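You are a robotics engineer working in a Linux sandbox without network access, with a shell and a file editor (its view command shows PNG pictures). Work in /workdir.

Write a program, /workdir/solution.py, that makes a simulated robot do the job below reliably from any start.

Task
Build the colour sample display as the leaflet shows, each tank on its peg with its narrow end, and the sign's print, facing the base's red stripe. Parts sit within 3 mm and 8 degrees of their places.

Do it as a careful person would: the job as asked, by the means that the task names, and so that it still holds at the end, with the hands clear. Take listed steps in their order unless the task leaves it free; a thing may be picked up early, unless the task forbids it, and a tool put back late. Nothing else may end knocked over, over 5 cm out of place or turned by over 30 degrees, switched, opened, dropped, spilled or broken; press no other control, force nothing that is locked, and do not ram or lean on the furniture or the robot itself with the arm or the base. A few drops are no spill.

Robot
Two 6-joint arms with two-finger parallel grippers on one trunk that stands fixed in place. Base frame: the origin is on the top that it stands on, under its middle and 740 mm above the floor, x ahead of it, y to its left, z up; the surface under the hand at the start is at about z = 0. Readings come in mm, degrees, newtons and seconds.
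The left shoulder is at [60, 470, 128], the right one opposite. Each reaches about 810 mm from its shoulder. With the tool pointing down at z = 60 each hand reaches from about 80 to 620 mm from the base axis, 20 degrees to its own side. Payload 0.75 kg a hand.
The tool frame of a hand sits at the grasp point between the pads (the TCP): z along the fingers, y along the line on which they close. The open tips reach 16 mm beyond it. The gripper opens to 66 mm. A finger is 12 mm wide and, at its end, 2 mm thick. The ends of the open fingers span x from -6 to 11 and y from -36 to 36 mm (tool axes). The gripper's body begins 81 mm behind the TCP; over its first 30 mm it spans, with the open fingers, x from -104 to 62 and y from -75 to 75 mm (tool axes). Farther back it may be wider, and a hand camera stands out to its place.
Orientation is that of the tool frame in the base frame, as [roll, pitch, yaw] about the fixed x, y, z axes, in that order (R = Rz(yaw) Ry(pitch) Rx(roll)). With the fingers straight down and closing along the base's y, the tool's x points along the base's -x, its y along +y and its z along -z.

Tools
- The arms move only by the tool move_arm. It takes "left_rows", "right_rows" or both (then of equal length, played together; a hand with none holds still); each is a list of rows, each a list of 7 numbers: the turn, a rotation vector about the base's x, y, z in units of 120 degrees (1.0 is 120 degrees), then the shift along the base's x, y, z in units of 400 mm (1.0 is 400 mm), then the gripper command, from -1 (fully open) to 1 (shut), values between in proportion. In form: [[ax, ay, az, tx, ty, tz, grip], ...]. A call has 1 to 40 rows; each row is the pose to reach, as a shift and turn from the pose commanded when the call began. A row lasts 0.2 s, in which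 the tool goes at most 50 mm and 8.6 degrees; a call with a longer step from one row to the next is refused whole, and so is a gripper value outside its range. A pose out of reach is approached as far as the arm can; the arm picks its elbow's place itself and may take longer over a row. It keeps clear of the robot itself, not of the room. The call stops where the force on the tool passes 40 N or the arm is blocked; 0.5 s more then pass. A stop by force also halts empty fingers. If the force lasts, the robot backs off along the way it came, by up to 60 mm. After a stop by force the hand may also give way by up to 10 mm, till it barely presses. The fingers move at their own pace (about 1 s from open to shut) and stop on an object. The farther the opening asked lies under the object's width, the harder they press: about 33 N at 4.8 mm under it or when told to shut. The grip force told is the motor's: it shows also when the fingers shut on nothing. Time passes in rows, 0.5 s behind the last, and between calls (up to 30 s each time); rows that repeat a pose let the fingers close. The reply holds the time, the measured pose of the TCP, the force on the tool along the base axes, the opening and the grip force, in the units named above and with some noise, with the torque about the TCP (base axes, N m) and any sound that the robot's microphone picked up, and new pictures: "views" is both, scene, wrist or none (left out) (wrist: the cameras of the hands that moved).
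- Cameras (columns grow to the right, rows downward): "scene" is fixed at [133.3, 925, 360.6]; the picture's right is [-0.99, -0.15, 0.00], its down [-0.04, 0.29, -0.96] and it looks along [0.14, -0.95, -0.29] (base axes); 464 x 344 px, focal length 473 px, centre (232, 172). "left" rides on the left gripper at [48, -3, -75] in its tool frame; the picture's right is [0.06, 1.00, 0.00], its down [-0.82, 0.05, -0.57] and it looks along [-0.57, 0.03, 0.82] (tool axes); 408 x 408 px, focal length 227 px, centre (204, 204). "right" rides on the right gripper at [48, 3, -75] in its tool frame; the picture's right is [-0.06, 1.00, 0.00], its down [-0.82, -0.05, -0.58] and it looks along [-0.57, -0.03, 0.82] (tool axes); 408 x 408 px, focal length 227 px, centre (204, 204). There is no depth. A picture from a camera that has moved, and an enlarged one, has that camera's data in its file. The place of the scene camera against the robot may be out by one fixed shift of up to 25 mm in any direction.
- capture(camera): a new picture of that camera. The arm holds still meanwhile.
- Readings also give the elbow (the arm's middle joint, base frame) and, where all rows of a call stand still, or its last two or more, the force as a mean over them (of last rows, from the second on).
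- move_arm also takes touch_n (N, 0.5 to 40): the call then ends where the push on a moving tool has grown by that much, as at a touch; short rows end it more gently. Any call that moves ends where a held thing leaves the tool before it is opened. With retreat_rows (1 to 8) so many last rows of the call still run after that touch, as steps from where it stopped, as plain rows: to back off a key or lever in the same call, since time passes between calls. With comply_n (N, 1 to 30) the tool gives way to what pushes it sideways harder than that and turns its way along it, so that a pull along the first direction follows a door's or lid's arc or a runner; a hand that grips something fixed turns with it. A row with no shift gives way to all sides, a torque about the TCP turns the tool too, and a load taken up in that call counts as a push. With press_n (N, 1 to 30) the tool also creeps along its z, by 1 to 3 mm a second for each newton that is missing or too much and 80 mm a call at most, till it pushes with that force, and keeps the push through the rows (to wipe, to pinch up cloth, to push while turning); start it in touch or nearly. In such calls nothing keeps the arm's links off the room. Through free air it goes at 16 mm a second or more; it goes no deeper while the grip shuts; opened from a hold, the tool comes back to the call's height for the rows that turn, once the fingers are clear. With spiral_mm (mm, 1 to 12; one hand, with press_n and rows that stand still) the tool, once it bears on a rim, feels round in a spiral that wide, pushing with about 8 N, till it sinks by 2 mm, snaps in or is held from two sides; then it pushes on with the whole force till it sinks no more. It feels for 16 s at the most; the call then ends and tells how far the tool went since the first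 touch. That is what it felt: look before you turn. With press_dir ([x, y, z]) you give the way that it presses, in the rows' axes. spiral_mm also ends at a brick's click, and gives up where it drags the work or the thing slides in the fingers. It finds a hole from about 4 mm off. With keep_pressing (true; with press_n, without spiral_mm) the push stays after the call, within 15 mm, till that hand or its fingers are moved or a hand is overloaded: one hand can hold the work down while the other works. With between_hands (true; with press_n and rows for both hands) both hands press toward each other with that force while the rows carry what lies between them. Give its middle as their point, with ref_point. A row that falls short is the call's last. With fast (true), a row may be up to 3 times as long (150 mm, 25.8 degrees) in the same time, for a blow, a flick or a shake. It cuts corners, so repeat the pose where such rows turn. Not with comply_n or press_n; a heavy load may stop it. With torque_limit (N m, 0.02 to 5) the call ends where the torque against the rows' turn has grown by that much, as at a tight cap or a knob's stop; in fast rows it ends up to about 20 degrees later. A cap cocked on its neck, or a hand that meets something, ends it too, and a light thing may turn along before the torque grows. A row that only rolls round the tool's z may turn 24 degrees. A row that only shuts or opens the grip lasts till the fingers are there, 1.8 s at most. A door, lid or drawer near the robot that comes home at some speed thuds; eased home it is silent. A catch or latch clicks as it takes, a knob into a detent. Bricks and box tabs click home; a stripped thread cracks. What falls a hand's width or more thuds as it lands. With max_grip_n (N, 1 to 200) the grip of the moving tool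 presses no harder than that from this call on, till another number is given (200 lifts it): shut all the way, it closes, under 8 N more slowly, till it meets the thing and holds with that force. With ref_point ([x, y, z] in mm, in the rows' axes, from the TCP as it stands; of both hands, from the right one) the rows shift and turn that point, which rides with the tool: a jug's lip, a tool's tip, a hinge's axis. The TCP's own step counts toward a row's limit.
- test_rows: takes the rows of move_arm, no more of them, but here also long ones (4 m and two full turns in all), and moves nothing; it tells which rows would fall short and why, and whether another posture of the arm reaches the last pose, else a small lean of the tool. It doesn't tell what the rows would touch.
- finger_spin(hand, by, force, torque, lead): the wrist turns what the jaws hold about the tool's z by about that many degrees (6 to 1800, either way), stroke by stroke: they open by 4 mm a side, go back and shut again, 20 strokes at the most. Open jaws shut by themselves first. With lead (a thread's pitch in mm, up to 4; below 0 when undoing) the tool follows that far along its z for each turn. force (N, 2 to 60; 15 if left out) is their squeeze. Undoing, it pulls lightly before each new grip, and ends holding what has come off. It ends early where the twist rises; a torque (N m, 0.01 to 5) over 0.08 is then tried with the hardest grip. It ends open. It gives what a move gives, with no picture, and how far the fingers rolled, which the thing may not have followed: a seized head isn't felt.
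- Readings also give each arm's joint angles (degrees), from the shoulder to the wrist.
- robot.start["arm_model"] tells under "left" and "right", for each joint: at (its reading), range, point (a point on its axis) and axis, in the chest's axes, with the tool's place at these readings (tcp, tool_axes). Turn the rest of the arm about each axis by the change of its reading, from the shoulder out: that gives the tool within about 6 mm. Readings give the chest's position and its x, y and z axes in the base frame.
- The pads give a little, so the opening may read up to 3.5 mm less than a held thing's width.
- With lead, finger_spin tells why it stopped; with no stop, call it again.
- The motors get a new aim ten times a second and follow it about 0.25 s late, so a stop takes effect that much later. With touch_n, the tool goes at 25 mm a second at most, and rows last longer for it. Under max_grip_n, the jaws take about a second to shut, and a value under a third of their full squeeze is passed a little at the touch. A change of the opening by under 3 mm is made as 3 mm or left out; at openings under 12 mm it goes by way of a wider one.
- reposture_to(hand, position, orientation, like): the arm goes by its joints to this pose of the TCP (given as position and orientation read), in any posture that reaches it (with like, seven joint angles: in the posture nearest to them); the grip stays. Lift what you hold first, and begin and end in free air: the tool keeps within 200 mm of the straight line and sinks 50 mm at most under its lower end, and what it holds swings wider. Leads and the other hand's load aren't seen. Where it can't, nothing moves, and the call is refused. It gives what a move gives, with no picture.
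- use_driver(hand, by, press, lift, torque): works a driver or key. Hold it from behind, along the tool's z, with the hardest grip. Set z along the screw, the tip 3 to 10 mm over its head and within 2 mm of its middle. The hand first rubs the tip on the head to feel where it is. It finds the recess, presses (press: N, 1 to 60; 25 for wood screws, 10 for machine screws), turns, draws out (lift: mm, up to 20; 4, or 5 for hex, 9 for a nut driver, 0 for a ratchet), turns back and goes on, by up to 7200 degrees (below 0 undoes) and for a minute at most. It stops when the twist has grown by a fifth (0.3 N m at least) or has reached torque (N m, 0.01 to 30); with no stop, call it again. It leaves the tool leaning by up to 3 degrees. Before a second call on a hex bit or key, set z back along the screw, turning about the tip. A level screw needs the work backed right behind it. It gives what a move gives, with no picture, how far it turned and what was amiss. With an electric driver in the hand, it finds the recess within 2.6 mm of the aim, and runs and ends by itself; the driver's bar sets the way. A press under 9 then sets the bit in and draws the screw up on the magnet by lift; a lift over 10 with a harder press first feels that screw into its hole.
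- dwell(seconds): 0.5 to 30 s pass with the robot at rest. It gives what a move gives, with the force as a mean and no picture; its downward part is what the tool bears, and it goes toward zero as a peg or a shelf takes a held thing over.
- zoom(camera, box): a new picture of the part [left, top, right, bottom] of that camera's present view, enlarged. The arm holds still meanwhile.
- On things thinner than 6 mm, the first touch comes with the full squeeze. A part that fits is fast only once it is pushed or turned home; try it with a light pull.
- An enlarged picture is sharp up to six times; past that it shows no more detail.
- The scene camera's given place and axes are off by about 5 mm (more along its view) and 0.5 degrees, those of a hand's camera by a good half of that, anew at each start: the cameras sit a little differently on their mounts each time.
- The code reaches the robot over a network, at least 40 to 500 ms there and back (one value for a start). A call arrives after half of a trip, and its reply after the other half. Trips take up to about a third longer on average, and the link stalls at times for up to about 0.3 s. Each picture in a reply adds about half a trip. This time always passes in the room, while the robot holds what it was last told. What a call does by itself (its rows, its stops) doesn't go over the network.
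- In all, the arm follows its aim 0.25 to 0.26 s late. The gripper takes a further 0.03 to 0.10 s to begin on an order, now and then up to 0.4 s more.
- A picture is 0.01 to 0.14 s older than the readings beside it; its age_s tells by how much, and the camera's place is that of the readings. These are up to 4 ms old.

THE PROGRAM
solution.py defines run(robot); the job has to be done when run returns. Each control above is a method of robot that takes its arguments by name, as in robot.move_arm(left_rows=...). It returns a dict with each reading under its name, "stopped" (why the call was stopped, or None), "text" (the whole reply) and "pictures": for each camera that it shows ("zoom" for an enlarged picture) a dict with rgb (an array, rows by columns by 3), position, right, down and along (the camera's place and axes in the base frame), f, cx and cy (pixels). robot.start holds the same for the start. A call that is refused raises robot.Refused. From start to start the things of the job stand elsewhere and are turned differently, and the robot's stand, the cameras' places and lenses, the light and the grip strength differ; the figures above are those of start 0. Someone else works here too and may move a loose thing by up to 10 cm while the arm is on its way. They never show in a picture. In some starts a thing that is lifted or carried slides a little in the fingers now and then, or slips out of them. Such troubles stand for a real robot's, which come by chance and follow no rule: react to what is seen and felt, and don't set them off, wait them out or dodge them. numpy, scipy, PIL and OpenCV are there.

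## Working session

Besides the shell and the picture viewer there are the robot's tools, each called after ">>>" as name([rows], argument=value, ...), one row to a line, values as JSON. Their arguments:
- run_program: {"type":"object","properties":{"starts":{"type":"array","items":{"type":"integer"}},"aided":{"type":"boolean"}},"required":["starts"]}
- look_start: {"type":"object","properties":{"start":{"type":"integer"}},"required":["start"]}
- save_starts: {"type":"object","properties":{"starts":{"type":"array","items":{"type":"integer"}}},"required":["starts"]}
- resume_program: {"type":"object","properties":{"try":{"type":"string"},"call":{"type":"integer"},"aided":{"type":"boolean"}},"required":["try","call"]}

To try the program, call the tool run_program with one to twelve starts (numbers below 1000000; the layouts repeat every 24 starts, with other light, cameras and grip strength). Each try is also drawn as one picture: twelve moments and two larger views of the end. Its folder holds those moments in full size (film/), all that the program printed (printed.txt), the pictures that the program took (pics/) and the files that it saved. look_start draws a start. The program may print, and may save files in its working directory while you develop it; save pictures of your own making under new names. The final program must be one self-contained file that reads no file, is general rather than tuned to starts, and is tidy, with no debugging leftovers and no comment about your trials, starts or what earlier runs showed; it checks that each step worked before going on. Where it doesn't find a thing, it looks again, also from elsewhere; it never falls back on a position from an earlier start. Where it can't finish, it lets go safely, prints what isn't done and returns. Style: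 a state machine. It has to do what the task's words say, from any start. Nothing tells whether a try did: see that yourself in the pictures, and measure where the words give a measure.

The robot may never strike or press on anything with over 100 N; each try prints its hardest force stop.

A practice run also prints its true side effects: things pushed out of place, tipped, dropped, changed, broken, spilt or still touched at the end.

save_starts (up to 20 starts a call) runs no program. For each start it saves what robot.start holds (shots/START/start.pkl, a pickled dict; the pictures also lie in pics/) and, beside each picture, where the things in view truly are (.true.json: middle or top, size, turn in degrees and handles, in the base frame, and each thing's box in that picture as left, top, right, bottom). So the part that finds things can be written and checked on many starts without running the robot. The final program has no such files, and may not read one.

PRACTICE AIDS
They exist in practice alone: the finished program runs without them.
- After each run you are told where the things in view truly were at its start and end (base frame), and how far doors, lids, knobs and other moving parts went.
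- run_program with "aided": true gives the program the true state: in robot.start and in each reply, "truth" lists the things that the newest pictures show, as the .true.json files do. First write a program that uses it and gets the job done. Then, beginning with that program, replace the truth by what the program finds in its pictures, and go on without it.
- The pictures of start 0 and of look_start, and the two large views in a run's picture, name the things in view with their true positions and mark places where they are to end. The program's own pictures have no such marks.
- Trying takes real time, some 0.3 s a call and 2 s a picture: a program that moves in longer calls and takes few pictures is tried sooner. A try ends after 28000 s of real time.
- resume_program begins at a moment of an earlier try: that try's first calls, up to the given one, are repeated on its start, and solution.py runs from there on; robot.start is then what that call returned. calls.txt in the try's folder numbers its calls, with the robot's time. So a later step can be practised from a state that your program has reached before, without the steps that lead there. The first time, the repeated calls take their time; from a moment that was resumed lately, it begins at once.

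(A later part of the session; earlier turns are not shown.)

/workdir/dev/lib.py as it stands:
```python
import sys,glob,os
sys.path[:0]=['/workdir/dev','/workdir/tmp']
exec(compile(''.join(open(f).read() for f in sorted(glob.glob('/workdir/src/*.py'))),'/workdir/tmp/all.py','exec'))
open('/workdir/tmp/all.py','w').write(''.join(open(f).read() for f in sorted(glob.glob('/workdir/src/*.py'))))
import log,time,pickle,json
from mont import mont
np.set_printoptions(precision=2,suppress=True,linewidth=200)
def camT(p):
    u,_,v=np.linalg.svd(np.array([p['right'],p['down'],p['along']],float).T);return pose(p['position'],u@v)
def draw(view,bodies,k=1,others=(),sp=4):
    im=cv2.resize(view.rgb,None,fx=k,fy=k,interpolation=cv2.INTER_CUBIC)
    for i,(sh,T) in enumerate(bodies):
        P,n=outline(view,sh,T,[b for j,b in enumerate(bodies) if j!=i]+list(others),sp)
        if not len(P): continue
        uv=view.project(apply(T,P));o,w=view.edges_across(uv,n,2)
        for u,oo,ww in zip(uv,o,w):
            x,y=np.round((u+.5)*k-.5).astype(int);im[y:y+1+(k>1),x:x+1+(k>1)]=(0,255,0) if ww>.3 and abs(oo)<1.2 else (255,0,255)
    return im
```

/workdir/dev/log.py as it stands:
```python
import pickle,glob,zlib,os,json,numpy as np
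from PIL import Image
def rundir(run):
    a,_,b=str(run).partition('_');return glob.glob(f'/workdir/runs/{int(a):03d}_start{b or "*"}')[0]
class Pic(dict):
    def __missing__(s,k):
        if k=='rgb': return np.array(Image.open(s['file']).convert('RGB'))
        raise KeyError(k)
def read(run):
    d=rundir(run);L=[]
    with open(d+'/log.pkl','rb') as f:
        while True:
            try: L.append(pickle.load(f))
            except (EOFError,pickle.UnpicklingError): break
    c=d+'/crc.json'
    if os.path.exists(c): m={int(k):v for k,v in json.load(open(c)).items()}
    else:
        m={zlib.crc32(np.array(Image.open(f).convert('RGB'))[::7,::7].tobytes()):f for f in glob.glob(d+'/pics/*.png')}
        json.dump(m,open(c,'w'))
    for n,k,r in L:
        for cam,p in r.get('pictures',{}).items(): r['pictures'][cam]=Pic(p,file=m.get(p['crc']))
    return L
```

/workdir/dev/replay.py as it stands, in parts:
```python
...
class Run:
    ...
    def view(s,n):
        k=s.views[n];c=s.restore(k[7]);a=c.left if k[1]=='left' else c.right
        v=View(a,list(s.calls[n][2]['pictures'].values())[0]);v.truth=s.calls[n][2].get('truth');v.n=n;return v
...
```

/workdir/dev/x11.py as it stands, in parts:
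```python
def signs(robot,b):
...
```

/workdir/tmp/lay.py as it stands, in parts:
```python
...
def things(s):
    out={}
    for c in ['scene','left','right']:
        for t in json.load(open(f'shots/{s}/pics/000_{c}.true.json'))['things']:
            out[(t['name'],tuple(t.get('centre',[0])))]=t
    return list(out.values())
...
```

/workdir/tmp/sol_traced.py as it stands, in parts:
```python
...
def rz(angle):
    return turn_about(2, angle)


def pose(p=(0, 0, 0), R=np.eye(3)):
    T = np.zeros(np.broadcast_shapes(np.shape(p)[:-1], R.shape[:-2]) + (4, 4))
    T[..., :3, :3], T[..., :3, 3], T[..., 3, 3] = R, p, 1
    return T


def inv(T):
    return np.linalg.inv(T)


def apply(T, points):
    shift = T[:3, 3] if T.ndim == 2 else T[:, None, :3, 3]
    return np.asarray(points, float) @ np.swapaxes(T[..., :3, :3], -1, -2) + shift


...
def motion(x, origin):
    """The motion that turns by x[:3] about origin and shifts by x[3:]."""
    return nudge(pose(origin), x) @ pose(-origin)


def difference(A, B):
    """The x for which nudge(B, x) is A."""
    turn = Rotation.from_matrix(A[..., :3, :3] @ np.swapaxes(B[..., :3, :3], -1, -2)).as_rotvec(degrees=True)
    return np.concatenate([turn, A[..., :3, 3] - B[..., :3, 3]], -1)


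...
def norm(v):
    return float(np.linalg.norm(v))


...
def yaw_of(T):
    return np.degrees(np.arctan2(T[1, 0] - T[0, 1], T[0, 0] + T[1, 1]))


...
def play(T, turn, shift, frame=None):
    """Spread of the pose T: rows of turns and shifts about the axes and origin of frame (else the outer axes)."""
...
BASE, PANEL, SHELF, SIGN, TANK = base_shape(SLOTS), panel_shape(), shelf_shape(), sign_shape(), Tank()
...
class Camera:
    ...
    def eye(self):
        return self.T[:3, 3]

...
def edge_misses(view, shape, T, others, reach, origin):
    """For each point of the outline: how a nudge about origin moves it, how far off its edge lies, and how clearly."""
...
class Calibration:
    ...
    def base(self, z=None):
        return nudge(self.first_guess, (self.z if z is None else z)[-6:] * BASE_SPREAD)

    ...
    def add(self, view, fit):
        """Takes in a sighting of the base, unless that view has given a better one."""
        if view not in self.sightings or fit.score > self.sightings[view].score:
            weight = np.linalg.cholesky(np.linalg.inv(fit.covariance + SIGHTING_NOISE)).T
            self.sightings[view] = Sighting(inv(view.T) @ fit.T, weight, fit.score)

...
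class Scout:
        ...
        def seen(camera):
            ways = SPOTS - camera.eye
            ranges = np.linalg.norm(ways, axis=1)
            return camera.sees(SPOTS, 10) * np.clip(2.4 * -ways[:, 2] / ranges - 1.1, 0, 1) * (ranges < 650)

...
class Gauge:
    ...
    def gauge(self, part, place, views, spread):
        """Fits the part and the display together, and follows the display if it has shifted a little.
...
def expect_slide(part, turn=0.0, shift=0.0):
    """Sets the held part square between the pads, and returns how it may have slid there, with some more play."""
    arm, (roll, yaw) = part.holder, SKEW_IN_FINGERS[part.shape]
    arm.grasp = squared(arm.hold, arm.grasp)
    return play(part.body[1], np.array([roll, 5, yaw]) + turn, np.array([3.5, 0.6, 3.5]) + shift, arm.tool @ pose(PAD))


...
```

```bash
cd /workdir; cat src/c_fit.py; grep -n "sign" -A60 runs/031_start189/trace.txt | tail -80 | cut -c1-230
```

```text
# ----------------------------------------------------------------------------------------------
# Pictures, and fitting a known shape to their edges
# ----------------------------------------------------------------------------------------------
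BINS = 8
POINTS_ALIKE = 6  # so many neighbours along an edge share their error


def sample(image, uv):
    uv = uv.astype(np.float32)
    return cv2.remap(image, uv[..., 0], uv[..., 1], cv2.INTER_CUBIC, borderMode=cv2.BORDER_REPLICATE)


class Camera:
    """An arm's camera at the joint vector q: its pose T, and as blind what the robot itself hides."""

    def __init__(self, arm, q, picture=None):
        picture = picture or arm.robot.start['pictures'][arm.name]
        self.arm, self.q, self.f = arm, q, picture['f']
        self.stance = arm.opening, arm.other.q, arm.other.opening
        self.centre = np.array([picture['cx'], picture['cy']]) - 0.5
        self.size = np.array(picture['rgb'].shape[1::-1])
        self.follow_calibration()

    def follow_calibration(self):
        self.T = self.arm.camera_at(self.q)
        self.blind = cv2.dilate(self.mask(self.arm.covers(self.q, *self.stance)), np.ones((5, 5), np.uint8))

    @property
    def eye(self):
        return self.T[:3, 3]

    def moved(self, M):
        camera = copy.copy(self)
        camera.T = M @ self.T
        return camera

    def project(self, points):
        local = (np.asarray(points, float) - self.eye) @ self.T[:3, :3]
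        return local[..., :2] / np.maximum(local[..., 2:], 1e-2) * self.f + self.centre

    def mask(self, solids):
        """The pixels that these convex solids, given by their corners, take up."""
        mask = np.zeros(self.size[::-1], np.uint8)
        for corners in solids:
            depth = (corners - self.eye) @ self.T[:3, 2] - 4
            front, behind = corners[depth > 0], corners[depth <= 0]
            if len(front):
                share = depth[depth > 0, None] / (depth[depth > 0, None] - depth[depth <= 0])
                cuts = front[:, None] + share[..., None] * (behind - front[:, None])
                uv = np.clip(self.project(np.vstack([front, cuts.reshape(-1, 3)])), -30000, 30000)
                cv2.fillConvexPoly(mask, cv2.convexHull(np.round(uv).astype(np.int32)), 1)
        return mask

    def jacobian(self, points, origin):
        """How the pixels of points move when their body is nudged about origin: (n, 2, 6)."""
        local = (points - self.eye) @ self.T[:3, :3]
        axes, depth = self.T[:3, :3].T, local[:, 2, None, None]
        shift = self.f / depth * (axes[:2] - local[:, :2, None] / depth * axes[2])
        return np.concatenate([np.cross((points - origin)[:, None], shift) * RAD, shift], 2)

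    def rays(self, uv):
        xy = (np.asarray(uv, float) - self.centre) / self.f
        return np.concatenate([xy, np.ones(xy.shape[:-1] + (1,))], -1) @ self.T[:3, :3].T

    def on_plane(self, uv, height):
        rays = self.rays(uv)
        return self.eye + rays * ((height - self.eye[2]) / np.minimum(rays[..., 2:], -1e-3))

    def sees(self, points, margin=4):
        uv = self.project(points)
        inside = ((uv >= margin) & (uv <= self.size - 1 - margin)).all(-1)
        u, v = np.moveaxis(np.where(inside[..., None], uv, 0).round().astype(int), -1, 0)
        return inside & (self.blind[v, u] == 0) & ((points - self.eye) @ self.T[:3, 2] > 10)


class View(Camera):
    """A camera with the picture that it has just taken."""

    def __init__(self, arm, picture):
        super().__init__(arm, arm.q, picture)
        self.rgb = picture['rgb']
        self.image = cv2.GaussianBlur(16 * np.sqrt(self.rgb.astype(np.float32) + 6), (0, 0), 0.8)
        gx, gy = (cv2.Sobel(self.image, cv2.CV_32F, *d) / 8 for d in ((1, 0), (0, 1)))
        strongest = (gx ** 2 + gy ** 2).argmax(2)[..., None]
        self.gx, self.gy = (np.take_along_axis(g, strongest, 2)[..., 0] for g in (gx, gy))
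        self.noise = max(0.35, float(np.percentile(np.hypot(self.gx, self.gy), 35)))
        self.distances = self.hues = self.shade = None

    def edge_distances(self):
        """Per direction of its normal, the distance to the nearest edge: (weak/strong, BINS, rows, cols)."""
        if self.distances is None:
            direction = np.arctan2(self.gy, self.gx) / np.pi * BINS
            gx, gy = (self.gx * 64).astype(np.int16), (self.gy * 64).astype(np.int16)
            self.distances = np.empty((2, BINS) + self.blind.shape, np.uint8)
            for level, limit in enumerate((1.0 + 2 * self.noise, 4.5 + 2 * self.noise)):
                edges = (cv2.Canny(gx, gy, 48 * limit, 64 * limit, L2gradient=True) > 0) & (self.blind == 0)
                for k in range(BINS):
                    mine = edges & (abs((direction - k + BINS / 2) % BINS - BINS / 2) < 0.9)
                    distance = cv2.distanceTransform((~mine).astype(np.uint8), cv2.DIST_L2, 5)
                    self.distances[level, k] = 4 * np.minimum(distance, 63)
        return self.distances

    def edges_across(self, uv, normals, reach):
        """Along each normal: where the likeliest edge within reach lies, and how clear it is (0..1)."""
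        steps = np.arange(-reach - 1, reach + 1.01, 0.5)
        along = normals[:, None] * steps[:, None] + uv[:, None]
        side = normals[:, None, ::-1] * [-2, 2]
        profile = sum(sample(self.image, along + k * side) for k in (-1, 0, 1)) / 3
        slope = np.linalg.norm(profile[:, 2:] - profile[:, :-2], axis=2)
        middle, steps = slope[:, 1:-1], steps[2:-2]
        peaks = (middle >= slope[:, 2:]) & (middle > slope[:, :-2])
        best = (peaks * np.sqrt(middle) * np.exp(-(steps / (0.75 * reach)) ** 2)).argmax(1)
        rows = np.arange(len(uv))
        a, b, c = (slope[rows, best + k] for k in range(3))
        offset = steps[best] + np.clip(0.25 * (a - c) / (a - 2 * b + c - 1e-9), -0.25, 0.25)
        floor = 0.8 + 2 * self.noise
        return offset, peaks[rows, best] * np.clip((b - floor) / (1.5 * floor), 0, 1)


def unhidden(points, eye, bodies):
    """Which points can be seen from eye past the solids of the bodies, given as (shape, pose)."""
    clear = np.ones(len(points), bool)
    for shape, T in bodies:
        back = inv(T)
        local, origin = apply(back, points), apply(back, eye)
        ways = unit(local - origin)
        aside = np.linalg.norm(np.cross(ways, shape.middle - origin), axis=1)
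        close = np.flatnonzero(clear & (aside < norm(shape.box[0] - shape.middle)))
        local = local[close]
        near = local @ shape.planes[:, :, :3].reshape(-1, 3).T + shape.planes[:, :, 3].ravel() + 0.1
        near = near.reshape((len(local),) + shape.planes.shape[:2])
        far = shape.planes[:, :, :3] @ origin + shape.planes[:, :, 3] + 0.1
        crossing = near / (near - far + 1e-12)
        enter = np.where(near > far, crossing, 0).max(2, initial=0)
        leave = np.where(near < far, crossing, 1).min(2, initial=1)
        clear[close] = ~(enter < leave).any(1)
    return clear


def outline(view, shape, T, others, spacing):
    """The shape's edge points that the view should show, in the shape's frame, with their normals there."""
    points, tangents = shape.edge_points(view, T, spacing)
    world = apply(T, points)
    keep = np.flatnonzero(view.sees(world))
    keep = keep[unhidden(world[keep], view.eye, [(shape, T), *others])]
    along = view.project(world[keep] + 0.01 * tangents[keep] @ T[:3, :3].T) - view.project(world[keep])
    return points[keep], unit(along[:, ::-1] * [-1, 1])


class Fit:
    """A fitted pose T, its covariance, and the share of the expected edge points that were found.

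    loose is the nudge against which the fewest of the expected points were found, and weakest their share.
    """

    def __init__(self, T, covariance, agreement, loose=None, weakest=1.0):
        self.T, self.covariance, self.loose, self.weakest = T, covariance, loose, weakest
        self.found = float(agreement.sum())
        self.quality, self.score = self.found / (len(agreement) + 4), 2 * self.found - len(agreement)


def edge_misses(view, shape, T, others, reach, origin):
    """For each point of the outline: how a nudge about origin moves it, how far off its edge lies, and how clearly."""
    points, normals = outline(view, shape, T, others, 4)
    if not len(points):
        return np.zeros((0, 6)), np.zeros(0), np.zeros(0)
    world = apply(T, points)
    return (np.einsum('ni,nij->nj', normals, view.jacobian(world, origin)),
            *view.edges_across(view.project(world), normals, reach))


def robust_step(misses, information, away, reach):
    """One Gauss-Newton step that disregards stray edges, its Hessian, and how well each point then agrees."""
    J, offset, weight = map(np.concatenate, zip(*misses))
    step = np.zeros(len(away))
    for scale in np.geomspace(reach, reach / 4, 5):
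        robust = weight / (1 + ((offset - J @ step) / scale) ** 2) ** 2
        hessian = (J.T * robust) @ J + information
        step = np.linalg.solve(hessian, J.T @ (robust * offset) - information @ away)
    return step, hessian, np.sqrt(weight) * np.exp(-((offset - J @ step) / 1.3) ** 4)


def information_of(spread):
    return np.linalg.inv(spread.T @ spread + 1e-6 * np.eye(6))


def refine(views, shape, T, prior, spread, others=(), reaches=(5, 3, 2, 2)):
    """Draws the outline onto the edges next to it, tied loosely to the prior pose."""
    for reach in reaches:
        misses = [edge_misses(view, shape, T, others, reach, T[:3, 3]) for view in views]
        step, hessian, agreement = robust_step(misses, information_of(spread), difference(T, prior), reach)
        T = nudge(T, step)
    J, known = np.vstack([J for J, _, _ in misses]), information_of(spread)
    shares, ways = eigh((J.T * agreement) @ J + 20 * known, J.T @ J + 20 * known)
    loose = ways[:, 0] / np.sqrt(ways[:, 0] @ known @ ways[:, 0])
    return Fit(T, np.linalg.inv(hessian), agreement, loose, shares[0])


def relate(sightings, spreads, x, origin, reaches):
    """Refines several small motions x about origin at once, each tied to nought by its spread.

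    A sighting is (view, shape, pose, what may hide it, the sign with which each motion shifts it in that view).
    Returns the motions, their covariance, and for each sighting how well its points agree.
    """
    information = POINTS_ALIKE * block_diag(*map(information_of, spreads))
    for reach in reaches:
        misses = []
        for view, shape, T, others, signs in sightings:
            J, *seen = edge_misses(view, shape, motion(signs @ x, origin) @ T, others, reach, origin)
            misses.append((np.kron(signs, J), *seen))
        step, hessian, agreement = robust_step(misses, information, x.ravel(), reach)
        x = x + step.reshape(x.shape)
    ends = np.cumsum([len(J) for J, _, _ in misses])
    return x, POINTS_ALIKE * np.linalg.inv(hessian), np.split(agreement, ends[:-1])


def search(views, shape, T, spread, others, rng):
    """A few well-separated poses within the spread at which the outline meets edges of its direction."""
    probes, across = [], []
    for view in views:
        points, normals = outline(view, shape, T, others, 4)
        pick = rng.permutation(len(points))[:300 // len(views)]
        if len(pick):
            world = apply(T, points[pick])
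            direction = np.round(np.arctan2(normals[pick, 1], normals[pick, 0]) / np.pi * BINS).astype(int) % BINS
            probes.append((view, view.project(world), view.jacobian(world, T[:3, 3]) @ spread.T, direction))
            across.append(np.einsum('ni,nij->nj', normals[pick], probes[-1][2]))
    if not probes:
        return [T]
    flow, across = np.concatenate([probe[2] for probe in probes]).reshape(-1, len(spread)), np.vstack(across)
    metric = flow.T @ flow / len(across)
    gains, modes = np.linalg.eigh(metric)
    gains = np.sqrt(np.maximum(gains, 1e-9))
    leverage = (across * np.linalg.solve(across.T @ across + 30 * np.eye(len(spread)), across.T).T).sum(1)
    weights = (0.25 / len(across) + 0.25 * leverage / (leverage.sum() + 1e-9)).astype(np.float32)

    def score(z, blur):
        closeness = np.exp(-0.5 * (np.arange(256) / 4 / blur) ** 2).astype(np.float32)
        marks = []
        for view, uv, J, direction in probes:
            moved = (z @ J.reshape(-1, len(spread)).T).reshape(len(z), -1, 2) + uv + 0.5
            u, v = (np.clip(moved[..., k], 0, view.size[k] - 1).astype(int) for k in range(2))
            marks.append(closeness[view.edge_distances()[:, direction, v, u]].sum(0))
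        return np.hstack(marks) @ weights - 0.006 * (z ** 2).sum(1)

    def leaders(z, blur, count):
        z, chosen = z[np.argsort(-score(z, blur))], []
        while len(z) and len(chosen) < count:
            chosen.append(z[0])
            gap = z - z[0]
            z = z[((gap @ metric) * gap).sum(1) > (1.2 * blur) ** 2]
        return np.array(chosen)

    blur = np.clip(gains[-1] / 2.5, 1.5, 12)
    z = leaders(np.vstack([np.zeros(len(spread)), 1.2 * rng.standard_normal((1500, len(spread)))]), blur, 12)
    for blur in np.geomspace(blur, 1.2, 6):
        jitter = rng.standard_normal((len(z), 70, len(spread))) * np.minimum(0.55 * blur / gains, 0.5)
        z = leaders(np.vstack([z, (z[:, None] + jitter @ modes.T).reshape(-1, len(spread))]), blur, 10)
    values = score(z, blur)
    return [nudge(T, x) for x in z[values > values[0] - 0.12][:4] @ spread]


def locate(views, shape, T, spread, others=(), enough=0.8):
    """The best fit of the shape within the spread round T."""
    def merit(fit):
        away = difference(fit.T, T)
        return fit.quality + 0.1 * fit.weakest - 0.002 * away @ information_of(spread) @ away

    def improved(fit, centre, ways):
        starts = search(views, shape, centre, ways, others, rng)
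        return max([fit] + [refine(views, shape, start, T, spread, others, (4, 2, 2)) for start in starts], key=merit)

    best, rng = refine(views, shape, T, T, spread, others), np.random.default_rng(0)
    if best.quality < enough:
        best = improved(best, T, spread)
    if best.quality < enough:
        best = improved(best, best.T, spread / 2)
    if best.weakest < 0.4:
        best = improved(best, best.T, 3 * best.loose[None])
    return best
250:[577 1090s] == find_part sign
251:[580 1097s]  recognise sign True [336.1 333.1   2.3] y-2.4 t0.7 d [-1.1 -0.3 -0.  -1.  -1.1 -0.7] q [0.97] 0.1s
252-[580 1097s]  plan ('1.8', 'left', 'D', 3, array([ 0. ,  0. , 45.3]), 'lean 15', 'goal [302.7  64.2  95.9]') 0.2s
253:[580 1097s] == pick sign
254:[583 1103s]  recognise sign True [335.7 333.    2. ] y-2.3 t0.6 d [ 0.4  0.6  0.1 -0.4 -0.  -0.2] q [0.97] 0.1s
255-[586 1108s]   settle 2 steps, off 0.9 F 2.1
256-[587 1109s]   closed 1.9
257-[589 1112s]  plan ('0.8', 'left', 'D', 3, array([-0.9,  0. , 45.4]), 'lean 15', 'goal [302.7  64.2  95.9]') 0.1s
258:[589 1112s] == seat sign
259-[596 1131s]   observer True 2.4s
260-[599 1131s]   gauge a0.84/272/1.1 a0.78/1194/1.4 q 0.89/634 slid [ 0.7 -0.2  0.1 -0.2 -0.   0.5] rel [-0.3 -0.8  0.1  0.2 -0.8 77.1] true (array([-0.1, -1.6, 78. ]), 1) 3 sx 0.74 1.7s
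261-[603 1135s]   gauge a0.91/281/1.4 a0.80/1131/1.2 q 0.82/566 slid [ 0.2 -0.   0.1 -0.3  0.3 -0.1] rel [ 0.1 -0.2 -0.2 -0.8 -0.9 41.6] true (array([-1.1, -1.7, 42. ]), 0) 3 sx 0.75 1.7s
262-[607 1144s]   settle 4 steps, off 0.7 F 1.7
263-[612 1150s]   press 5 steps [ 0.9 -1.8  0. ] -3.0 F [-1.2  1.3  3.1]
264-[615 1150s]   gauge a0.88/222/1.5 a0.70/925/4.5 q 0.90/630 slid [-5.3  0.5  0.8 -0.5 -2.5 -0.6] rel [-0.4  5.4  0.5 -2.7 -1.5 16.4] true (array([-2.1, -1.8, 18. ]), 5) 3 sx 0.84 4.9s
265-[620 1160s]   gauge a0.93/276/1.4 a0.79/1095/0.9 q 0.87/643 slid [-1.1  1.4  0.3 -2.5 -3.4  1. ] rel [ 1.3  1.7 -0.3 -5.   0.9 45.6] true (array([-4.1, -2.1, 46. ]), 1) 3 sx 0.86 2.4s
266-[622 1166s]   settle 2 steps, off 0.6 F 2.5
267-[629 1175s]   press 7 steps [-0.5 -0.6  0. ] -2.8 F [ 0.3 -2.1  5.9]
268-[632 1175s]   gauge a0.95/232/1.0 a0.74/941/1.2 q 0.94/603 slid [ 5.1 -0.5 -0.1  0.1  4.4 -0.7] rel [-1.  -5.  -0.3  2.9 -1.1 16.5] true (array([-0.1, -1.6, 18. ]), 5) 3 sx 1.15 2.7s
269-[637 1182s]   gauge a0.74/197/2.9 a0.80/1137/1.2 q 0.90/615 slid [ 0.2 -0.1  0.1 -0.2  0.8  1.5] rel [-0.6 -0.2  0.3  1.2  0.7 44.5] true (array([ 0.7, -0.5, 45. ]), 0) 3 sx 1.01 1.7s
270-[641 1191s]   settle 4 steps, off 1.1 F 1.4
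271-[648 1200s]   press 7 steps [ 0.4 -2.6  0. ] -2.4 F [-1.3 -1.1  5.4]
272-[651 1200s]   gauge a0.91/230/1.1 a0.66/856/3.4 q 0.91/628 slid [-5.3  0.5  0.6 -0.6 -2.7 -0.6] rel [ 0.1  5.3  0.4 -4.7 -1.1 17. ] true (array([-4.1, -2.1, 18. ]), 5) 3 sx 0.94 5.9s
273-[656 1210s]   gauge a0.93/229/0.8 a0.78/1034/1.2 q 0.87/586 slid [-0.9 -0.2  0.3 -0.1 -0.4  1. ] rel [-0.3  0.9 -0.1 -0.3 -1.4 44.6] true (array([-3.1, -2. , 45. ]), 1) 3 sx 1.05 1.8s
274-[659 1217s]   settle 3 steps, off 0.7 F 3.1
275-[665 1225s]   press 6 steps [ 0.3 -0.7  0. ] -3.1 F [ 0.  -0.2  0.8]
276-[668 1225s]   gauge a0.93/229/1.0 a0.80/1015/1.1 q 0.88/575 slid [-0.4 -0.1  0.2 -0.3 -0.6 -0.7] rel [ 0.4  0.6  0.  -1.6  0.1 15.8] true (array([-4.2, -1.1, 17. ]), 1) 3 sx 0.95 1.6s
277-[672 1233s]   press 4 steps [-0.5 -0.5  0. ] -3.1 F [-2.7  1.5  0.8]
278-[675 1233s]   gauge a0.93/183/0.7 a0.82/1016/1.2 q 0.89/566 slid [ 0.  -0.1  0.1 -0.2  0.1 -0. ] rel [ 0.1  0.1  0.1 -0.4  0.5  3.3] true (array([-3.2, -1. ,  4. ]), 0) 3 sx 0.99 1.4s
279-[684 1240s]   gauge a0.92/913/0.7 a0.81/1261/1.1 q 0.90/1576 slid [ 0.2 -0.4  0.1  0.2  0.3  0.2] rel [-0.4 -0.2  0.  -0.4 -0.2  0. ] true (array([-3.2, -1. ,  0. ]), 0) 6 sx 0.39 3.0s
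280-[684 1240s]   confirm True
281-[684 1240s] == finish 
282-[688 1258s] END 13 cpu 190
```

```bash
cd /workdir/dev; cat > w3.py <<'EOF'
from replay import *
from PIL import Image
np.set_printoptions(precision=2,suppress=True,linewidth=200)
R=Run(sys.argv[1]);n0,n1=map(int,sys.argv[2:4]);ims=[]
V=[R.view(n) for n in range(n0,n1+1) if n in R.views];c=R.cell;part=c.sign;G=Gauge(c);place=c.base.T@part.place
print([ (v.n,v.arm.name) for v in V])
for v in V:
    print(v.n,[(t['name'],t['centre'],t['yaw'],t['tilt']) for t in v.truth if any(k in t['name'] for k in('header','display base','side panel','pegged'))])
held=part.holder is not None
if held: sp=expect_slide(part)
else: part.T=place;sp=play(place,(1,1,2),(3,1,.5),place)
import lib
rel=relate;X_={}
def spy(s,sp,x,o,r):
    out=rel(s,sp,x,o,r);X_.update(s=s,x=out[0],o=o);return out
lib.__dict__['relate']=spy
g=G.gauge(part,place,V,sp);ax=place[:3,0]
print(held,'rel',difference(inv(g.place)@g.T,np.eye(4)),'sx',np.sqrt(ax@g.fit.covariance[3:,3:]@ax).round(2),'place shift',(inv(place)@g.place)[:3,3])
print(X_['x'])
print('base',c.base.T[:3,3],yaw_of(c.base.T))
for v in V:
    bodies=[(sh,motion(signs@X_['x'],X_['o'])@T) for vv,sh,T,others,signs in X_['s'] if vv is v]
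    ims.append(Image.fromarray(cv2.resize(draw(v,bodies,2),(640,640),interpolation=cv2.INTER_AREA)))
S=Image.new('RGB',(640*3,640*((len(ims)+2)//3)))
for i,im in enumerate(ims): S.paste(im,(640*(i%3),640*(i//3)))
S.save('../tmp/v.png')
EOF
python3 w3.py 31_189 679 684
```

```text
[(679, 'left'), (680, 'right'), (681, 'left'), (682, 'left'), (683, 'right'), (684, 'right')]
679 [('black display base', [377.0, 57.0, 10.0], 84.0, 0), ('stepped side panel', [356.0, -56.0, 66.0], 84.0, 0), ('stepped side panel', [381.0, 171.0, 66.0], 84.0, 0), ('pegged shelf', [350.0, 60.0, 95.0], 84.0, 0), ('pegged shelf', [414.0, 52.0, 57.0], 84.0, 0), ('teal header sign', [308.0, 61.0, 132.0], 84.0, 0)]
680 [('black display base', [377.0, 57.0, 10.0], 84.0, 0), ('stepped side panel', [356.0, -56.0, 66.0], 84.0, 0), ('stepped side panel', [381.0, 171.0, 66.0], 84.0, 0), ('pegged shelf', [350.0, 60.0, 95.0], 84.0, 0), ('pegged shelf', [414.0, 52.0, 57.0], 84.0, 0), ('teal header sign', [308.0, 61.0, 132.0], 84.0, 0)]
681 [('black display base', [377.0, 57.0, 10.0], 84.0, 0), ('stepped side panel', [356.0, -56.0, 66.0], 84.0, 0), ('stepped side panel', [381.0, 171.0, 66.0], 84.0, 0), ('pegged shelf', [350.0, 60.0, 95.0], 84.0, 0), ('pegged shelf', [414.0, 52.0, 57.0], 84.0, 0), ('teal header sign', [308.0, 61.0, 132.0], 84.0, 0)]
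682 [('black display base', [377.0, 57.0, 10.0], 84.0, 0), ('stepped side panel', [356.0, -56.0, 66.0], 84.0, 0), ('stepped side panel', [381.0, 171.0, 66.0], 84.0, 0), ('pegged shelf', [350.0, 60.0, 95.0], 84.0, 0), ('pegged shelf', [414.0, 52.0, 57.0], 84.0, 0), ('teal header sign', [308.0, 61.0, 132.0], 84.0, 0)]
683 [('black display base', [377.0, 57.0, 10.0], 84.0, 0), ('stepped side panel', [356.0, -56.0, 66.0], 84.0, 0), ('stepped side panel', [381.0, 171.0, 66.0], 84.0, 0), ('pegged shelf', [350.0, 60.0, 95.0], 84.0, 0), ('pegged shelf', [414.0, 52.0, 57.0], 84.0, 0), ('teal header sign', [308.0, 61.0, 132.0], 84.0, 0)]
684 [('black display base', [377.0, 57.0, 10.0], 84.0, 0), ('stepped side panel', [356.0, -56.0, 66.0], 84.0, 0), ('stepped side panel', [381.0, 171.0, 66.0], 84.0, 0), ('pegged shelf', [350.0, 60.0, 95.0], 84.0, 0), ('pegged shelf', [414.0, 52.0, 57.0], 84.0, 0), ('teal header sign', [308.0, 61.0, 132.0], 84.0, 0)]
False rel [-0.39 -0.2   0.03 -0.35 -0.25  0.05] sx 0.39 place shift [0.64 0.12 0.16]
[[ 0.09 -0.34  0.09  0.06 -0.52 -0.01]
 [-0.   -0.   -0.01 -0.06  0.14  0.  ]
 [ 0.   -0.   -0.   -0.    0.    0.  ]
 [-0.18 -0.01  0.07 -0.15 -0.05 -0.42]
 [ 0.02 -0.04  0.06 -0.16 -0.23 -0.12]
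 [ 0.   -0.06  0.06  0.31 -0.23 -0.08]
 [ 0.01  0.18  0.12 -0.2  -0.02  0.15]
 [-0.06  0.07 -0.05 -0.16 -0.65 -0.22]
 [ 0.01  0.12  0.06 -0.79  0.33 -0.96]]
base [371.86  54.99  20.01] 83.41479321426165
```

View /workdir/tmp/v.png

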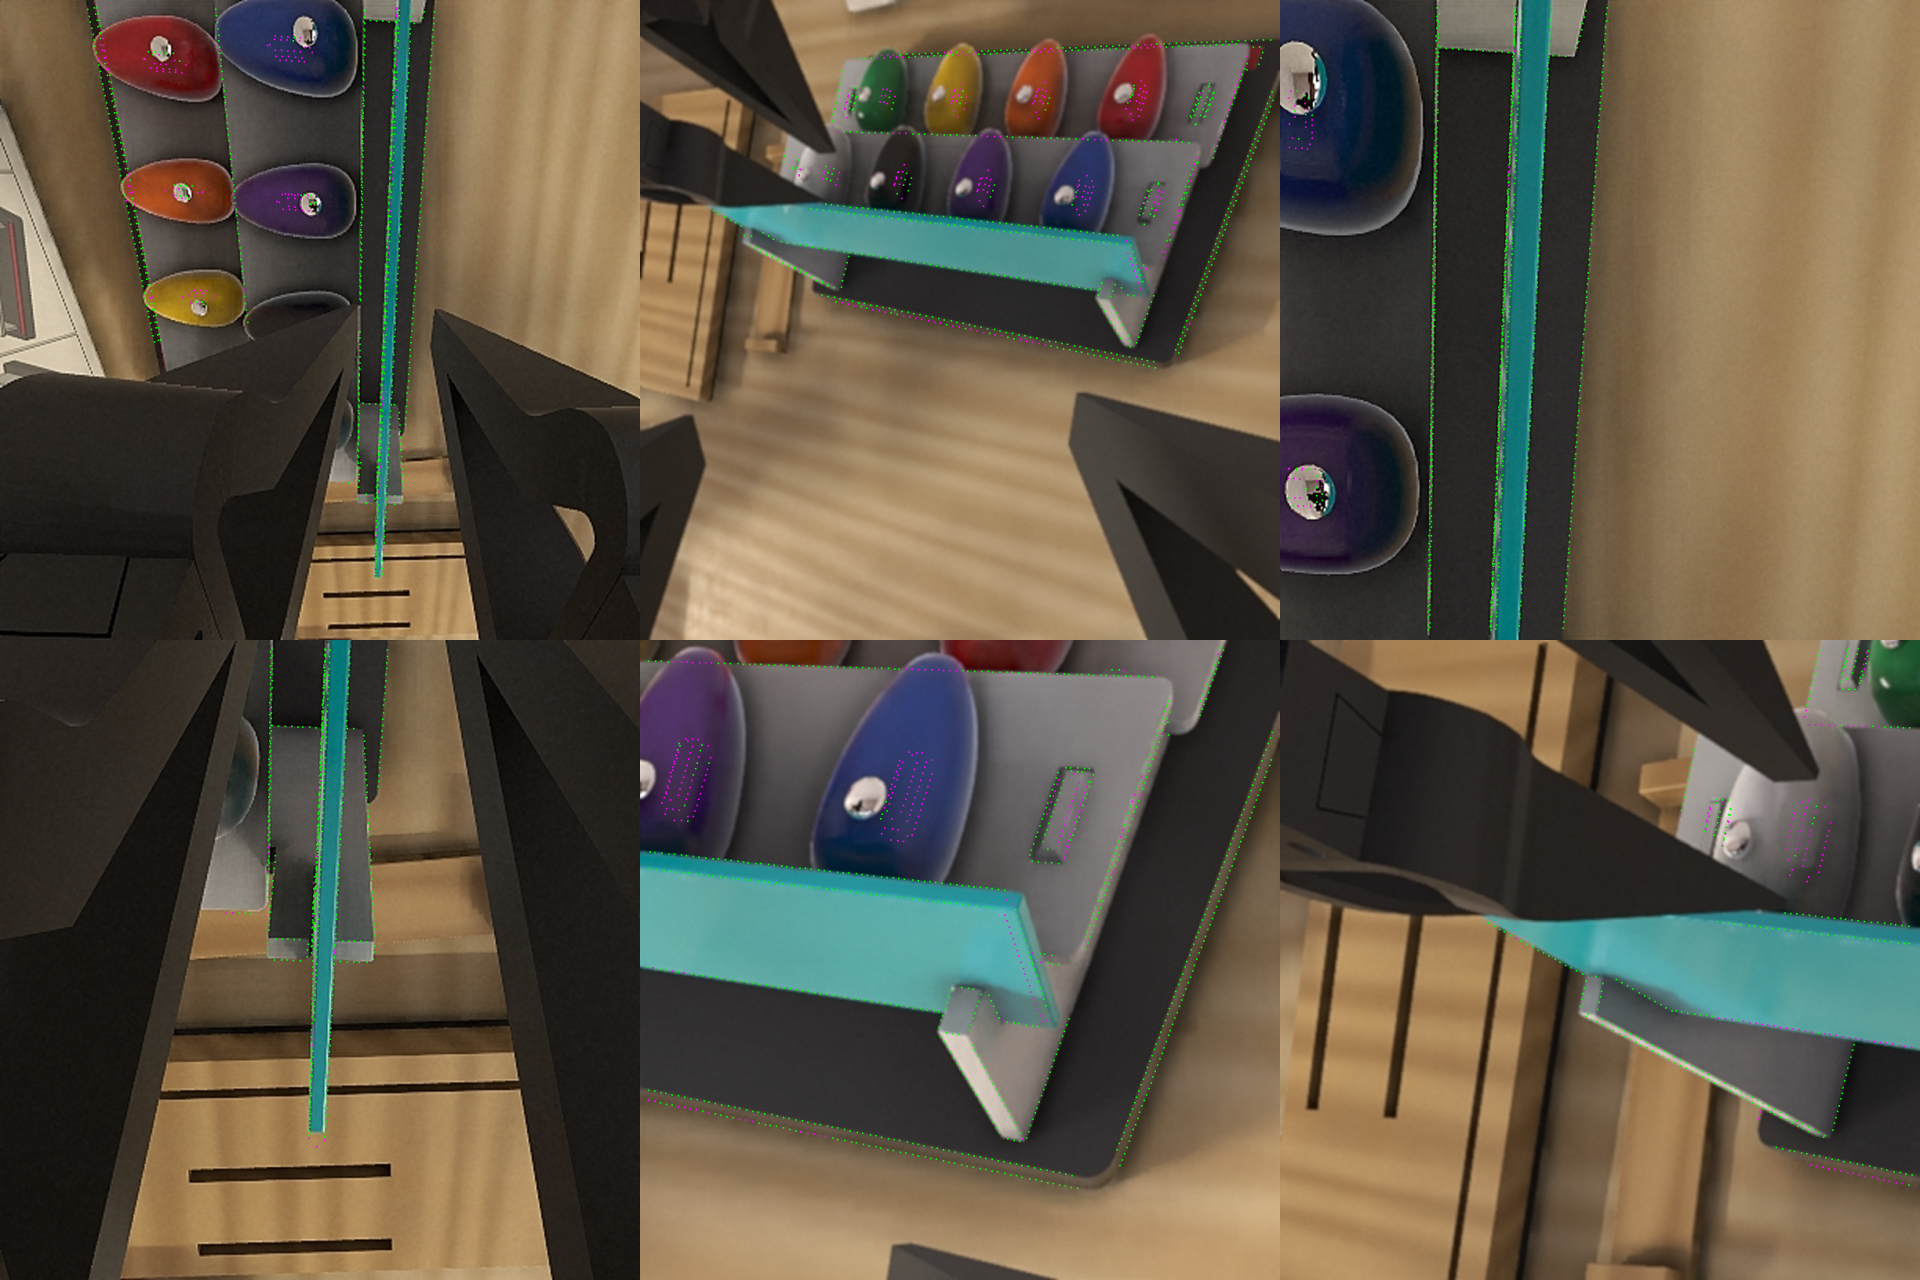

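```bash
cd /workdir/dev; cat > w4.py <<'EOF'
"""replays every sign gauging of the given runs: gauge x against truth"""
from replay import *
import lib
np.set_printoptions(precision=1,suppress=True,linewidth=200)
out=[]
for run in sys.argv[2:]:
    R=Run(run);c=R.cell;isign=c.things.index(c.sign);seen=set();base=None
    for k in R.measures:
        if k[1]!=isign or k[4] in seen: continue
        n=k[4];seen.add(n);ns=[]
        while n in R.views: ns.insert(0,n);n-=1
        V=[R.view(m) for m in ns];part=c.sign;place=c.base.T@part.place;held=part.holder is not None
        tr=[t for v in V for t in v.truth]
        get=lambda key:[t for t in tr if key in t['name']]
        if not get('header') or not get('display base'): continue
        b=get('display base')[0];B=pose(np.array(b['centre'])+10*Z,rz(b['yaw']))
        pan=np.unique([t['centre'] for t in get('side panel')],axis=0)
        if len(pan)==2:
            d=pan[1]-pan[0];d*=np.sign(d@B[:3,0]);B=pose(B[:3,3],rz(np.degrees(np.arctan2(d[1],d[0]))))
        tx=apply(inv(B),get('header')[0]['centre'])[0]
        if held: sp=expect_slide(part)
        else: part.T=place;sp=play(place,(1,1,2),(3,1,.5),place)
        t=time.process_time()
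        try: g=Gauge(c).gauge(part,place,V,sp)
        except Setback as e: print(e);continue
        gx=apply(inv(g.place)@g.T,SIGN.middle)[0];ax=place[:3,0]
        out.append((run,k[4],held,len(V),g.height,gx,tx,np.sqrt(ax@g.fit.covariance[3:,3:]@ax),g.fit.quality,time.process_time()-t))
pickle.dump(out,open(f'../tmp/w4_{sys.argv[1]}.pkl','wb'))
e=np.array([o[5]-o[6] for o in out]);print(len(e),'rms',e.std(),'max',abs(e).max(),'>1.5:',(abs(e)>1.5).sum(),'t',np.mean([o[9] for o in out]))
for o in out:
    if abs(o[5]-o[6])>1.3: print(o[0],o[1],o[2],o[3],np.array(o[4:]))
EOF
(time python3 w4.py a1 31_189 31_190 29_151 29_159 > ../tmp/a1.txt) 2>&1 | grep real & (python3 w4.py a2 29_161 29_163 29_169 29_180 > ../tmp/a2.txt); wait; cat ../tmp/a1.txt ../tmp/a2.txt
```

```text
real	4m11.474s
89 rms 1.099668969231969 max 4.3374878390104055 >1.5: 9 t 2.5497073952471925
31_189 615 True 3 [27.2  0.7 -2.5  0.8  0.9  6.6]
31_189 651 True 3 [27.5 -1.4 -4.5  0.9  0.9  6.8]
31_189 656 True 3 [46.3  0.3 -2.5  1.   0.9  2.5]
31_189 668 True 3 [17.  -1.3 -4.6  0.9  0.9  2.6]
31_189 675 True 3 [ 3.4 -0.3 -3.6  1.   0.9  1.5]
31_189 684 False 6 [ 0.4 -0.5 -3.6  0.4  0.9  3.1]
29_151 281 True 3 [81.  -0.9  1.4  1.6  1.   2.5]
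29_151 519 True 3 [ 7.7 -0.5  1.3  0.5  1.   2.5]
29_159 536 True 3 [28.5  1.4 -2.9  0.7  0.9  3.8]
137 rms 0.7181685924633208 max 3.3879853993374294 >1.5: 7 t 2.431546498065692
29_161 269 True 3 [4.  0.6 2.1 0.4 0.9 1.9]
29_161 295 True 4 [71.5  4.7  1.3  0.6  0.8  2.9]
29_161 350 True 4 [76.  -2.7 -1.   0.7  0.8  1.7]
29_161 419 True 3 [29.2 -0.9  0.8  0.7  0.9  2.8]
29_161 469 True 4 [75.9 -1.1  0.6  0.8  0.9  1.6]
29_161 520 True 3 [75.8 -1.8 -0.1  0.6  0.9  2.2]
29_169 428 True 3 [47.2 -0.5  1.1  0.5  0.9  2.7]
29_169 496 True 4 [ 2.4 -1.6 -2.9  0.4  0.8  2.4]
29_169 502 True 4 [ 2.2  0.7 -0.9  0.4  0.8  2.7]
```

```bash
cd /workdir/dev; cat > w5.py <<'EOF'
"""scan along x of the sign's end edges after the gauge's fit"""
from replay import *
import lib
np.set_printoptions(precision=1,suppress=True,linewidth=250)
G_=Gauge.gauge.__globals__;rel=G_['relate'];X_={}
def spy(s,sp,x,o,r):
    out=rel(s,sp,x,o,r);X_.update(s=s,x=out[0],o=o);return out
G_['relate']=spy
for spec in sys.argv[1:]:
    run,calls=spec.split(':');R=Run(run);c=R.cell
    for n in map(int,calls.split(',')):
        n0=n;ns=[]
        while n in R.views: ns.insert(0,n);n-=1
        V=[R.view(m) for m in ns];part=c.sign;place=c.base.T@part.place;held=part.holder is not None
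        if held: sp=expect_slide(part)
        else: part.T=place;sp=play(place,(1,1,2),(3,1,.5),place)
        g=Gauge(c).gauge(part,place,V,sp)
        print(run,n0,held,'gx',apply(inv(g.place)@g.T,SIGN.middle)[0].round(1))
        dxs=np.arange(-6,6.1,.5);print('   dx ',dxs)
        for v,sh,T,others,signs in X_['s'][:len(V)]:
            T=motion(signs@X_['x'],X_['o'])@T;row=[]
            for dx in dxs:
                J,off,w=edge_misses(v,sh,T@pose(dx*X),others,2,T[:3,3]);lev=abs(J[:,3:]@T[:3,0]);m=lev>0.3*np.linalg.norm(J[:,3:],axis=1)
                row.append((np.sqrt(w)*np.exp(-(off/1.3)**4))[m].sum())
            print('  ',v.arm.name[0],m.sum(),np.array(row).round().astype(int))
EOF
python3 w5.py 31_189:599,603,615,651,656,668,675,684 29_159:536 & python3 w5.py 29_161:269,295,350,419 29_169:496,502 29_151:519 > ../tmp/b.txt; wait; cat ../tmp/b.txt
```

```text
31_189 599 True gx -0.3
   dx  [-6.  -5.5 -5.  -4.5 -4.  -3.5 -3.  -2.5 -2.  -1.5 -1.  -0.5  0.   0.5  1.   1.5  2.   2.5  3.   3.5  4.   4.5  5.   5.5  6. ]
   l 0 [0 0 0 0 0 0 0 0 0 0 0 0 0 0 0 0 0 0 0 0 0 0 0 0 0]
   r 29 [ 5  6  5  5  4  4  5  8  8 13 19 20 14 16 14 11  7  3  0  0  1  1  1  1  1]
   r 58 [ 8  9  9  6  8  9  7  8 29 12 15 43 52 13 22 23 26  3  1  1  1  1  1  1  1]
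31_189 603 True gx -0.9
   dx  [-6.  -5.5 -5.  -4.5 -4.  -3.5 -3.  -2.5 -2.  -1.5 -1.  -0.5  0.   0.5  1.   1.5  2.   2.5  3.   3.5  4.   4.5  5.   5.5  6. ]
   l 0 [0 0 0 0 0 0 0 0 0 0 0 0 0 0 0 0 0 0 0 0 0 0 0 0 0]
   r 23 [ 3  3  4  3  3  1  2  6  9  9 12 19 21 17 10  9  9  7  2  0  0  0  0  0  0]
   r 50 [ 5  4  4  5  3  2  4  3 23  5 10 29 49 14 14 21 21  9  1  1  1  0  1  1  1]
31_189 615 True gx 0.7
   dx  [-6.  -5.5 -5.  -4.5 -4.  -3.5 -3.  -2.5 -2.  -1.5 -1.  -0.5  0.   0.5  1.   1.5  2.   2.5  3.   3.5  4.   4.5  5.   5.5  6. ]
   l 0 [0 0 0 0 0 0 0 0 0 0 0 0 0 0 0 0 0 0 0 0 0 0 0 0 0]
   r 23 [ 2  3  3  1  1  4  7  8  8  8 11 18 21 18 11  8  9 11 11  8  1  1  1  1  1]
   r 56 [ 2  4  3  4  4  3 22 20  2  3 23 33 53 14  0  3 27 15 25  3  2  2  2  1  2]
31_189 651 True gx -1.4
   dx  [-6.  -5.5 -5.  -4.5 -4.  -3.5 -3.  -2.5 -2.  -1.5 -1.  -0.5  0.   0.5  1.   1.5  2.   2.5  3.   3.5  4.   4.5  5.   5.5  6. ]
   l 0 [0 0 0 0 0 0 0 0 0 0 1 0 0 0 0 0 0 0 0 0 0 0 0 0 0]
   r 23 [ 2  2  3  3  2  4  6 10  9 12 12 15 20 18 15 10  8 11 11  8  2  1  0  0  0]
   r 56 [ 4  4  6  5  3  3 21 23  4  3 25 31 54 11  2 12 28 19 24  1  1  2  2  1  2]
31_189 656 True gx 0.3
   dx  [-6.  -5.5 -5.  -4.5 -4.  -3.5 -3.  -2.5 -2.  -1.5 -1.  -0.5  0.   0.5  1.   1.5  2.   2.5  3.   3.5  4.   4.5  5.   5.5  6. ]
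   l 0 [0 0 1 1 1 1 1 0 0 0 1 1 1 1 0 0 0 0 0 0 0 0 0 0 0]
   r 23 [ 2  3  7  9  9  8 15 20 20 14  9  9  9  7  2  0  1  1  1  0  0  0  0  1  1]
   r 52 [ 2  2  8 24  1  6 27 48 30  3 19 19 23  3  1  1  1  1  1  1  2  1  1  1  1]
31_189 668 True gx -1.3
   dx  [-6.  -5.5 -5.  -4.5 -4.  -3.5 -3.  -2.5 -2.  -1.5 -1.  -0.5  0.   0.5  1.   1.5  2.   2.5  3.   3.5  4.   4.5  5.   5.5  6. ]
   l 0 [0 0 0 0 0 0 0 0 0 1 1 1 1 1 1 0 0 0 0 0 0 0 0 0 0]
   r 19 [ 2  1  3  3  8  9 10 14 16 16  8  7  8  6  2  0  0  0  0  1  1  1  2  2  2]
   r 46 [ 6  6  7 20 20  4 21 32 39  2 20 19 22  5  2  2  3  2  3  3  2  3  4  3  3]
31_189 675 True gx -0.3
   dx  [-6.  -5.5 -5.  -4.5 -4.  -3.5 -3.  -2.5 -2.  -1.5 -1.  -0.5  0.   0.5  1.   1.5  2.   2.5  3.   3.5  4.   4.5  5.   5.5  6. ]
   l 0 [0 0 0 0 1 1 1 1 0 1 1 1 1 1 1 0 0 0 0 0 0 0 0 0 0]
   r 19 [ 3  2  4  6  7  5  8 16 16 12  4  8  8  8  3  2  2  2  3  3  3  3  3  3  3]
   r 44 [ 6  7  5 17 17  6 20 31 35  4 19 16 19  5  1  3  4  5  4  4  5  5  6  4  7]
31_189 684 False gx -0.5
   dx  [-6.  -5.5 -5.  -4.5 -4.  -3.5 -3.  -2.5 -2.  -1.5 -1.  -0.5  0.   0.5  1.   1.5  2.   2.5  3.   3.5  4.   4.5  5.   5.5  6. ]
   l 0 [0 0 0 0 0 0 0 0 0 0 0 0 0 0 0 0 0 0 0 0 0 0 0 0 0]
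   r 16 [ 2  2  6  8  8  5  6 14 14 10  3  7  7  6  2  1  0  1  1  2  2  2  3  2  3]
   l 0 [0 0 0 0 0 0 0 0 0 0 0 0 0 0 0 0 0 0 0 0 0 0 0 0 0]
   l 1 [0 0 0 0 1 1 0 0 0 0 0 0 0 0 0 0 0 0 0 0 1 1 1 1 0]
   r 40 [ 5  5  5 19 13  4 21 30 30  2 19 14 18  3  1  3  3  3  2  2  3  5  4  5  4]
   r 0 [0 0 0 0 0 0 0 0 0 0 0 0 0 0 0 0 0 0 0 0 0 0 0 0 0]
29_159 536 True gx 1.4
   dx  [-6.  -5.5 -5.  -4.5 -4.  -3.5 -3.  -2.5 -2.  -1.5 -1.  -0.5  0.   0.5  1.   1.5  2.   2.5  3.   3.5  4.   4.5  5.   5.5  6. ]
   l 0 [0 0 0 0 0 0 0 0 0 0 0 0 0 0 0 0 0 0 0 0 0 0 0 0 0]
   r 33 [ 2  3  4  3  2  2  6 11 13 14 21 28 28 22  8  4  2  2  1  1  2  3  3  3  3]
   r 38 [ 0  0  0  0  0  0  0  0  0  0  1 18 31 29  6  2  2  3  6  6  6  5  6  6  5]
29_161 269 True gx 0.6
   dx  [-6.  -5.5 -5.  -4.5 -4.  -3.5 -3.  -2.5 -2.  -1.5 -1.  -0.5  0.   0.5  1.   1.5  2.   2.5  3.   3.5  4.   4.5  5.   5.5  6. ]
   l 0 [0 0 0 0 0 0 0 0 0 0 0 0 0 0 0 0 0 0 0 0 0 0 0 0 0]
   r 10 [ 2  2  2  3  4  4  6  6  4  1  4  9 10  6  0  0  0  0  0  0  0  0  0  0  0]
   r 24 [ 1  4  2  4  6  5  8  8  6  7  5  3 21  5  0  0  0  0  0  0  0  0  0  0  0]
29_161 295 True gx 4.7
   dx  [-6.  -5.5 -5.  -4.5 -4.  -3.5 -3.  -2.5 -2.  -1.5 -1.  -0.5  0.   0.5  1.   1.5  2.   2.5  3.   3.5  4.   4.5  5.   5.5  6. ]
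   l 0 [0 0 0 0 0 0 0 0 0 0 0 0 0 0 0 0 0 0 0 0 0 0 0 0 0]
   r 29 [ 3 12 19 18 10  3  8 13 14 10 17 29 28 24 26 18  3  0  0  1  2  9 18 19 12]
   r 24 [ 0  0  0  0  0  0  0  0  0  2 11 21 13  1  0  1  0  0  0  0  0  0  0  1  1]
   r 50 [ 0  3 31 26  9  6 14 16 24  2  2  2 46 42 23  2  0  0  0  0  1  8 31 32 13]
29_161 350 True gx -2.7
   dx  [-6.  -5.5 -5.  -4.5 -4.  -3.5 -3.  -2.5 -2.  -1.5 -1.  -0.5  0.   0.5  1.   1.5  2.   2.5  3.   3.5  4.   4.5  5.   5.5  6. ]
   l 0 [0 0 0 0 0 0 0 0 0 0 0 0 0 0 0 0 0 0 0 0 0 0 0 0 0]
   r 18 [ 0  0  0  0  0  0  0  0  0  1  9 16 17 13  5  1  1  2  2  1  0  0  0  0  0]
   r 6 [0 0 0 0 0 0 0 0 0 0 0 0 0 0 0 0 6 5 0 0 0 0 0 0 0]
   r 45 [ 1  1  1  1  1  1  1  1  1  1  1 12 35 18  2  0  1  0  0  0  2  1  0  0  1]
29_161 419 True gx -0.9
   dx  [-6.  -5.5 -5.  -4.5 -4.  -3.5 -3.  -2.5 -2.  -1.5 -1.  -0.5  0.   0.5  1.   1.5  2.   2.5  3.   3.5  4.   4.5  5.   5.5  6. ]
   l 0 [0 0 0 0 0 0 0 0 0 0 0 0 0 0 0 0 0 0 0 0 0 0 0 0 0]
   r 30 [ 1  0  0  0  1  1  1  2  3  4 10 43 53 42 11 13 14 11 10  9  8  9 10  9  7]
   r 23 [ 4  3  2  0  0  1  1  1  0  3  8 17 19 14  4  0  0  0  0  0  0  0  0  0  1]
29_169 496 True gx -1.6
   dx  [-6.  -5.5 -5.  -4.5 -4.  -3.5 -3.  -2.5 -2.  -1.5 -1.  -0.5  0.   0.5  1.   1.5  2.   2.5  3.   3.5  4.   4.5  5.   5.5  6. ]
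   l 0 [0 0 0 0 0 0 0 0 0 0 0 0 0 0 0 0 0 0 0 0 0 0 0 0 0]
   r 26 [ 1  0  0  1  1  2  6  8 11 13 17 18 18 16 15 14  9  4  3  4  3  3  3  4  3]
   r 35 [ 0  0  0  1  0  0  1  1  0  1  1 10 46 11  1  1 11  7  3  1  2  2  1  1  2]
   r 45 [ 1  1  2  2  2  2  2  2 12 33 24  6  7  7  9  8  8  6  6  7  6  6  5  5  4]
29_169 502 True gx 0.7
   dx  [-6.  -5.5 -5.  -4.5 -4.  -3.5 -3.  -2.5 -2.  -1.5 -1.  -0.5  0.   0.5  1.   1.5  2.   2.5  3.   3.5  4.   4.5  5.   5.5  6. ]
   l 0 [0 0 0 0 0 0 0 0 0 0 0 0 0 0 0 0 0 0 0 0 0 0 0 0 0]
   r 25 [ 2  2  2  2  4  7 10 12 14 17 18 17 17 14 12  9  3  2  3  3  4  3  3  2  2]
   r 32 [ 0  1  1  0  0  0  0  0  0  1  7 11 35  6  1  1  1  1  1  1  1  1  1  0  1]
   r 46 [ 2  2  1  0  7 11  2  0  8 38 29  5  8 11  6  8  6  3  5  5  4  5  6  4  4]
29_151 519 True gx -0.5
   dx  [-6.  -5.5 -5.  -4.5 -4.  -3.5 -3.  -2.5 -2.  -1.5 -1.  -0.5  0.   0.5  1.   1.5  2.   2.5  3.   3.5  4.   4.5  5.   5.5  6. ]
   l 0 [0 0 0 0 0 0 0 0 0 0 0 0 0 0 0 0 0 0 0 0 0 0 0 0 0]
   r 10 [3 2 1 1 0 0 0 0 0 0 2 5 8 9 7 4 1 1 2 2 1 0 1 0 0]
   r 32 [ 3  2  1  1  2  2  2  2  5  8 14 23 27 16  9  0  1  0  0  0  0  0  0  0  0]
```

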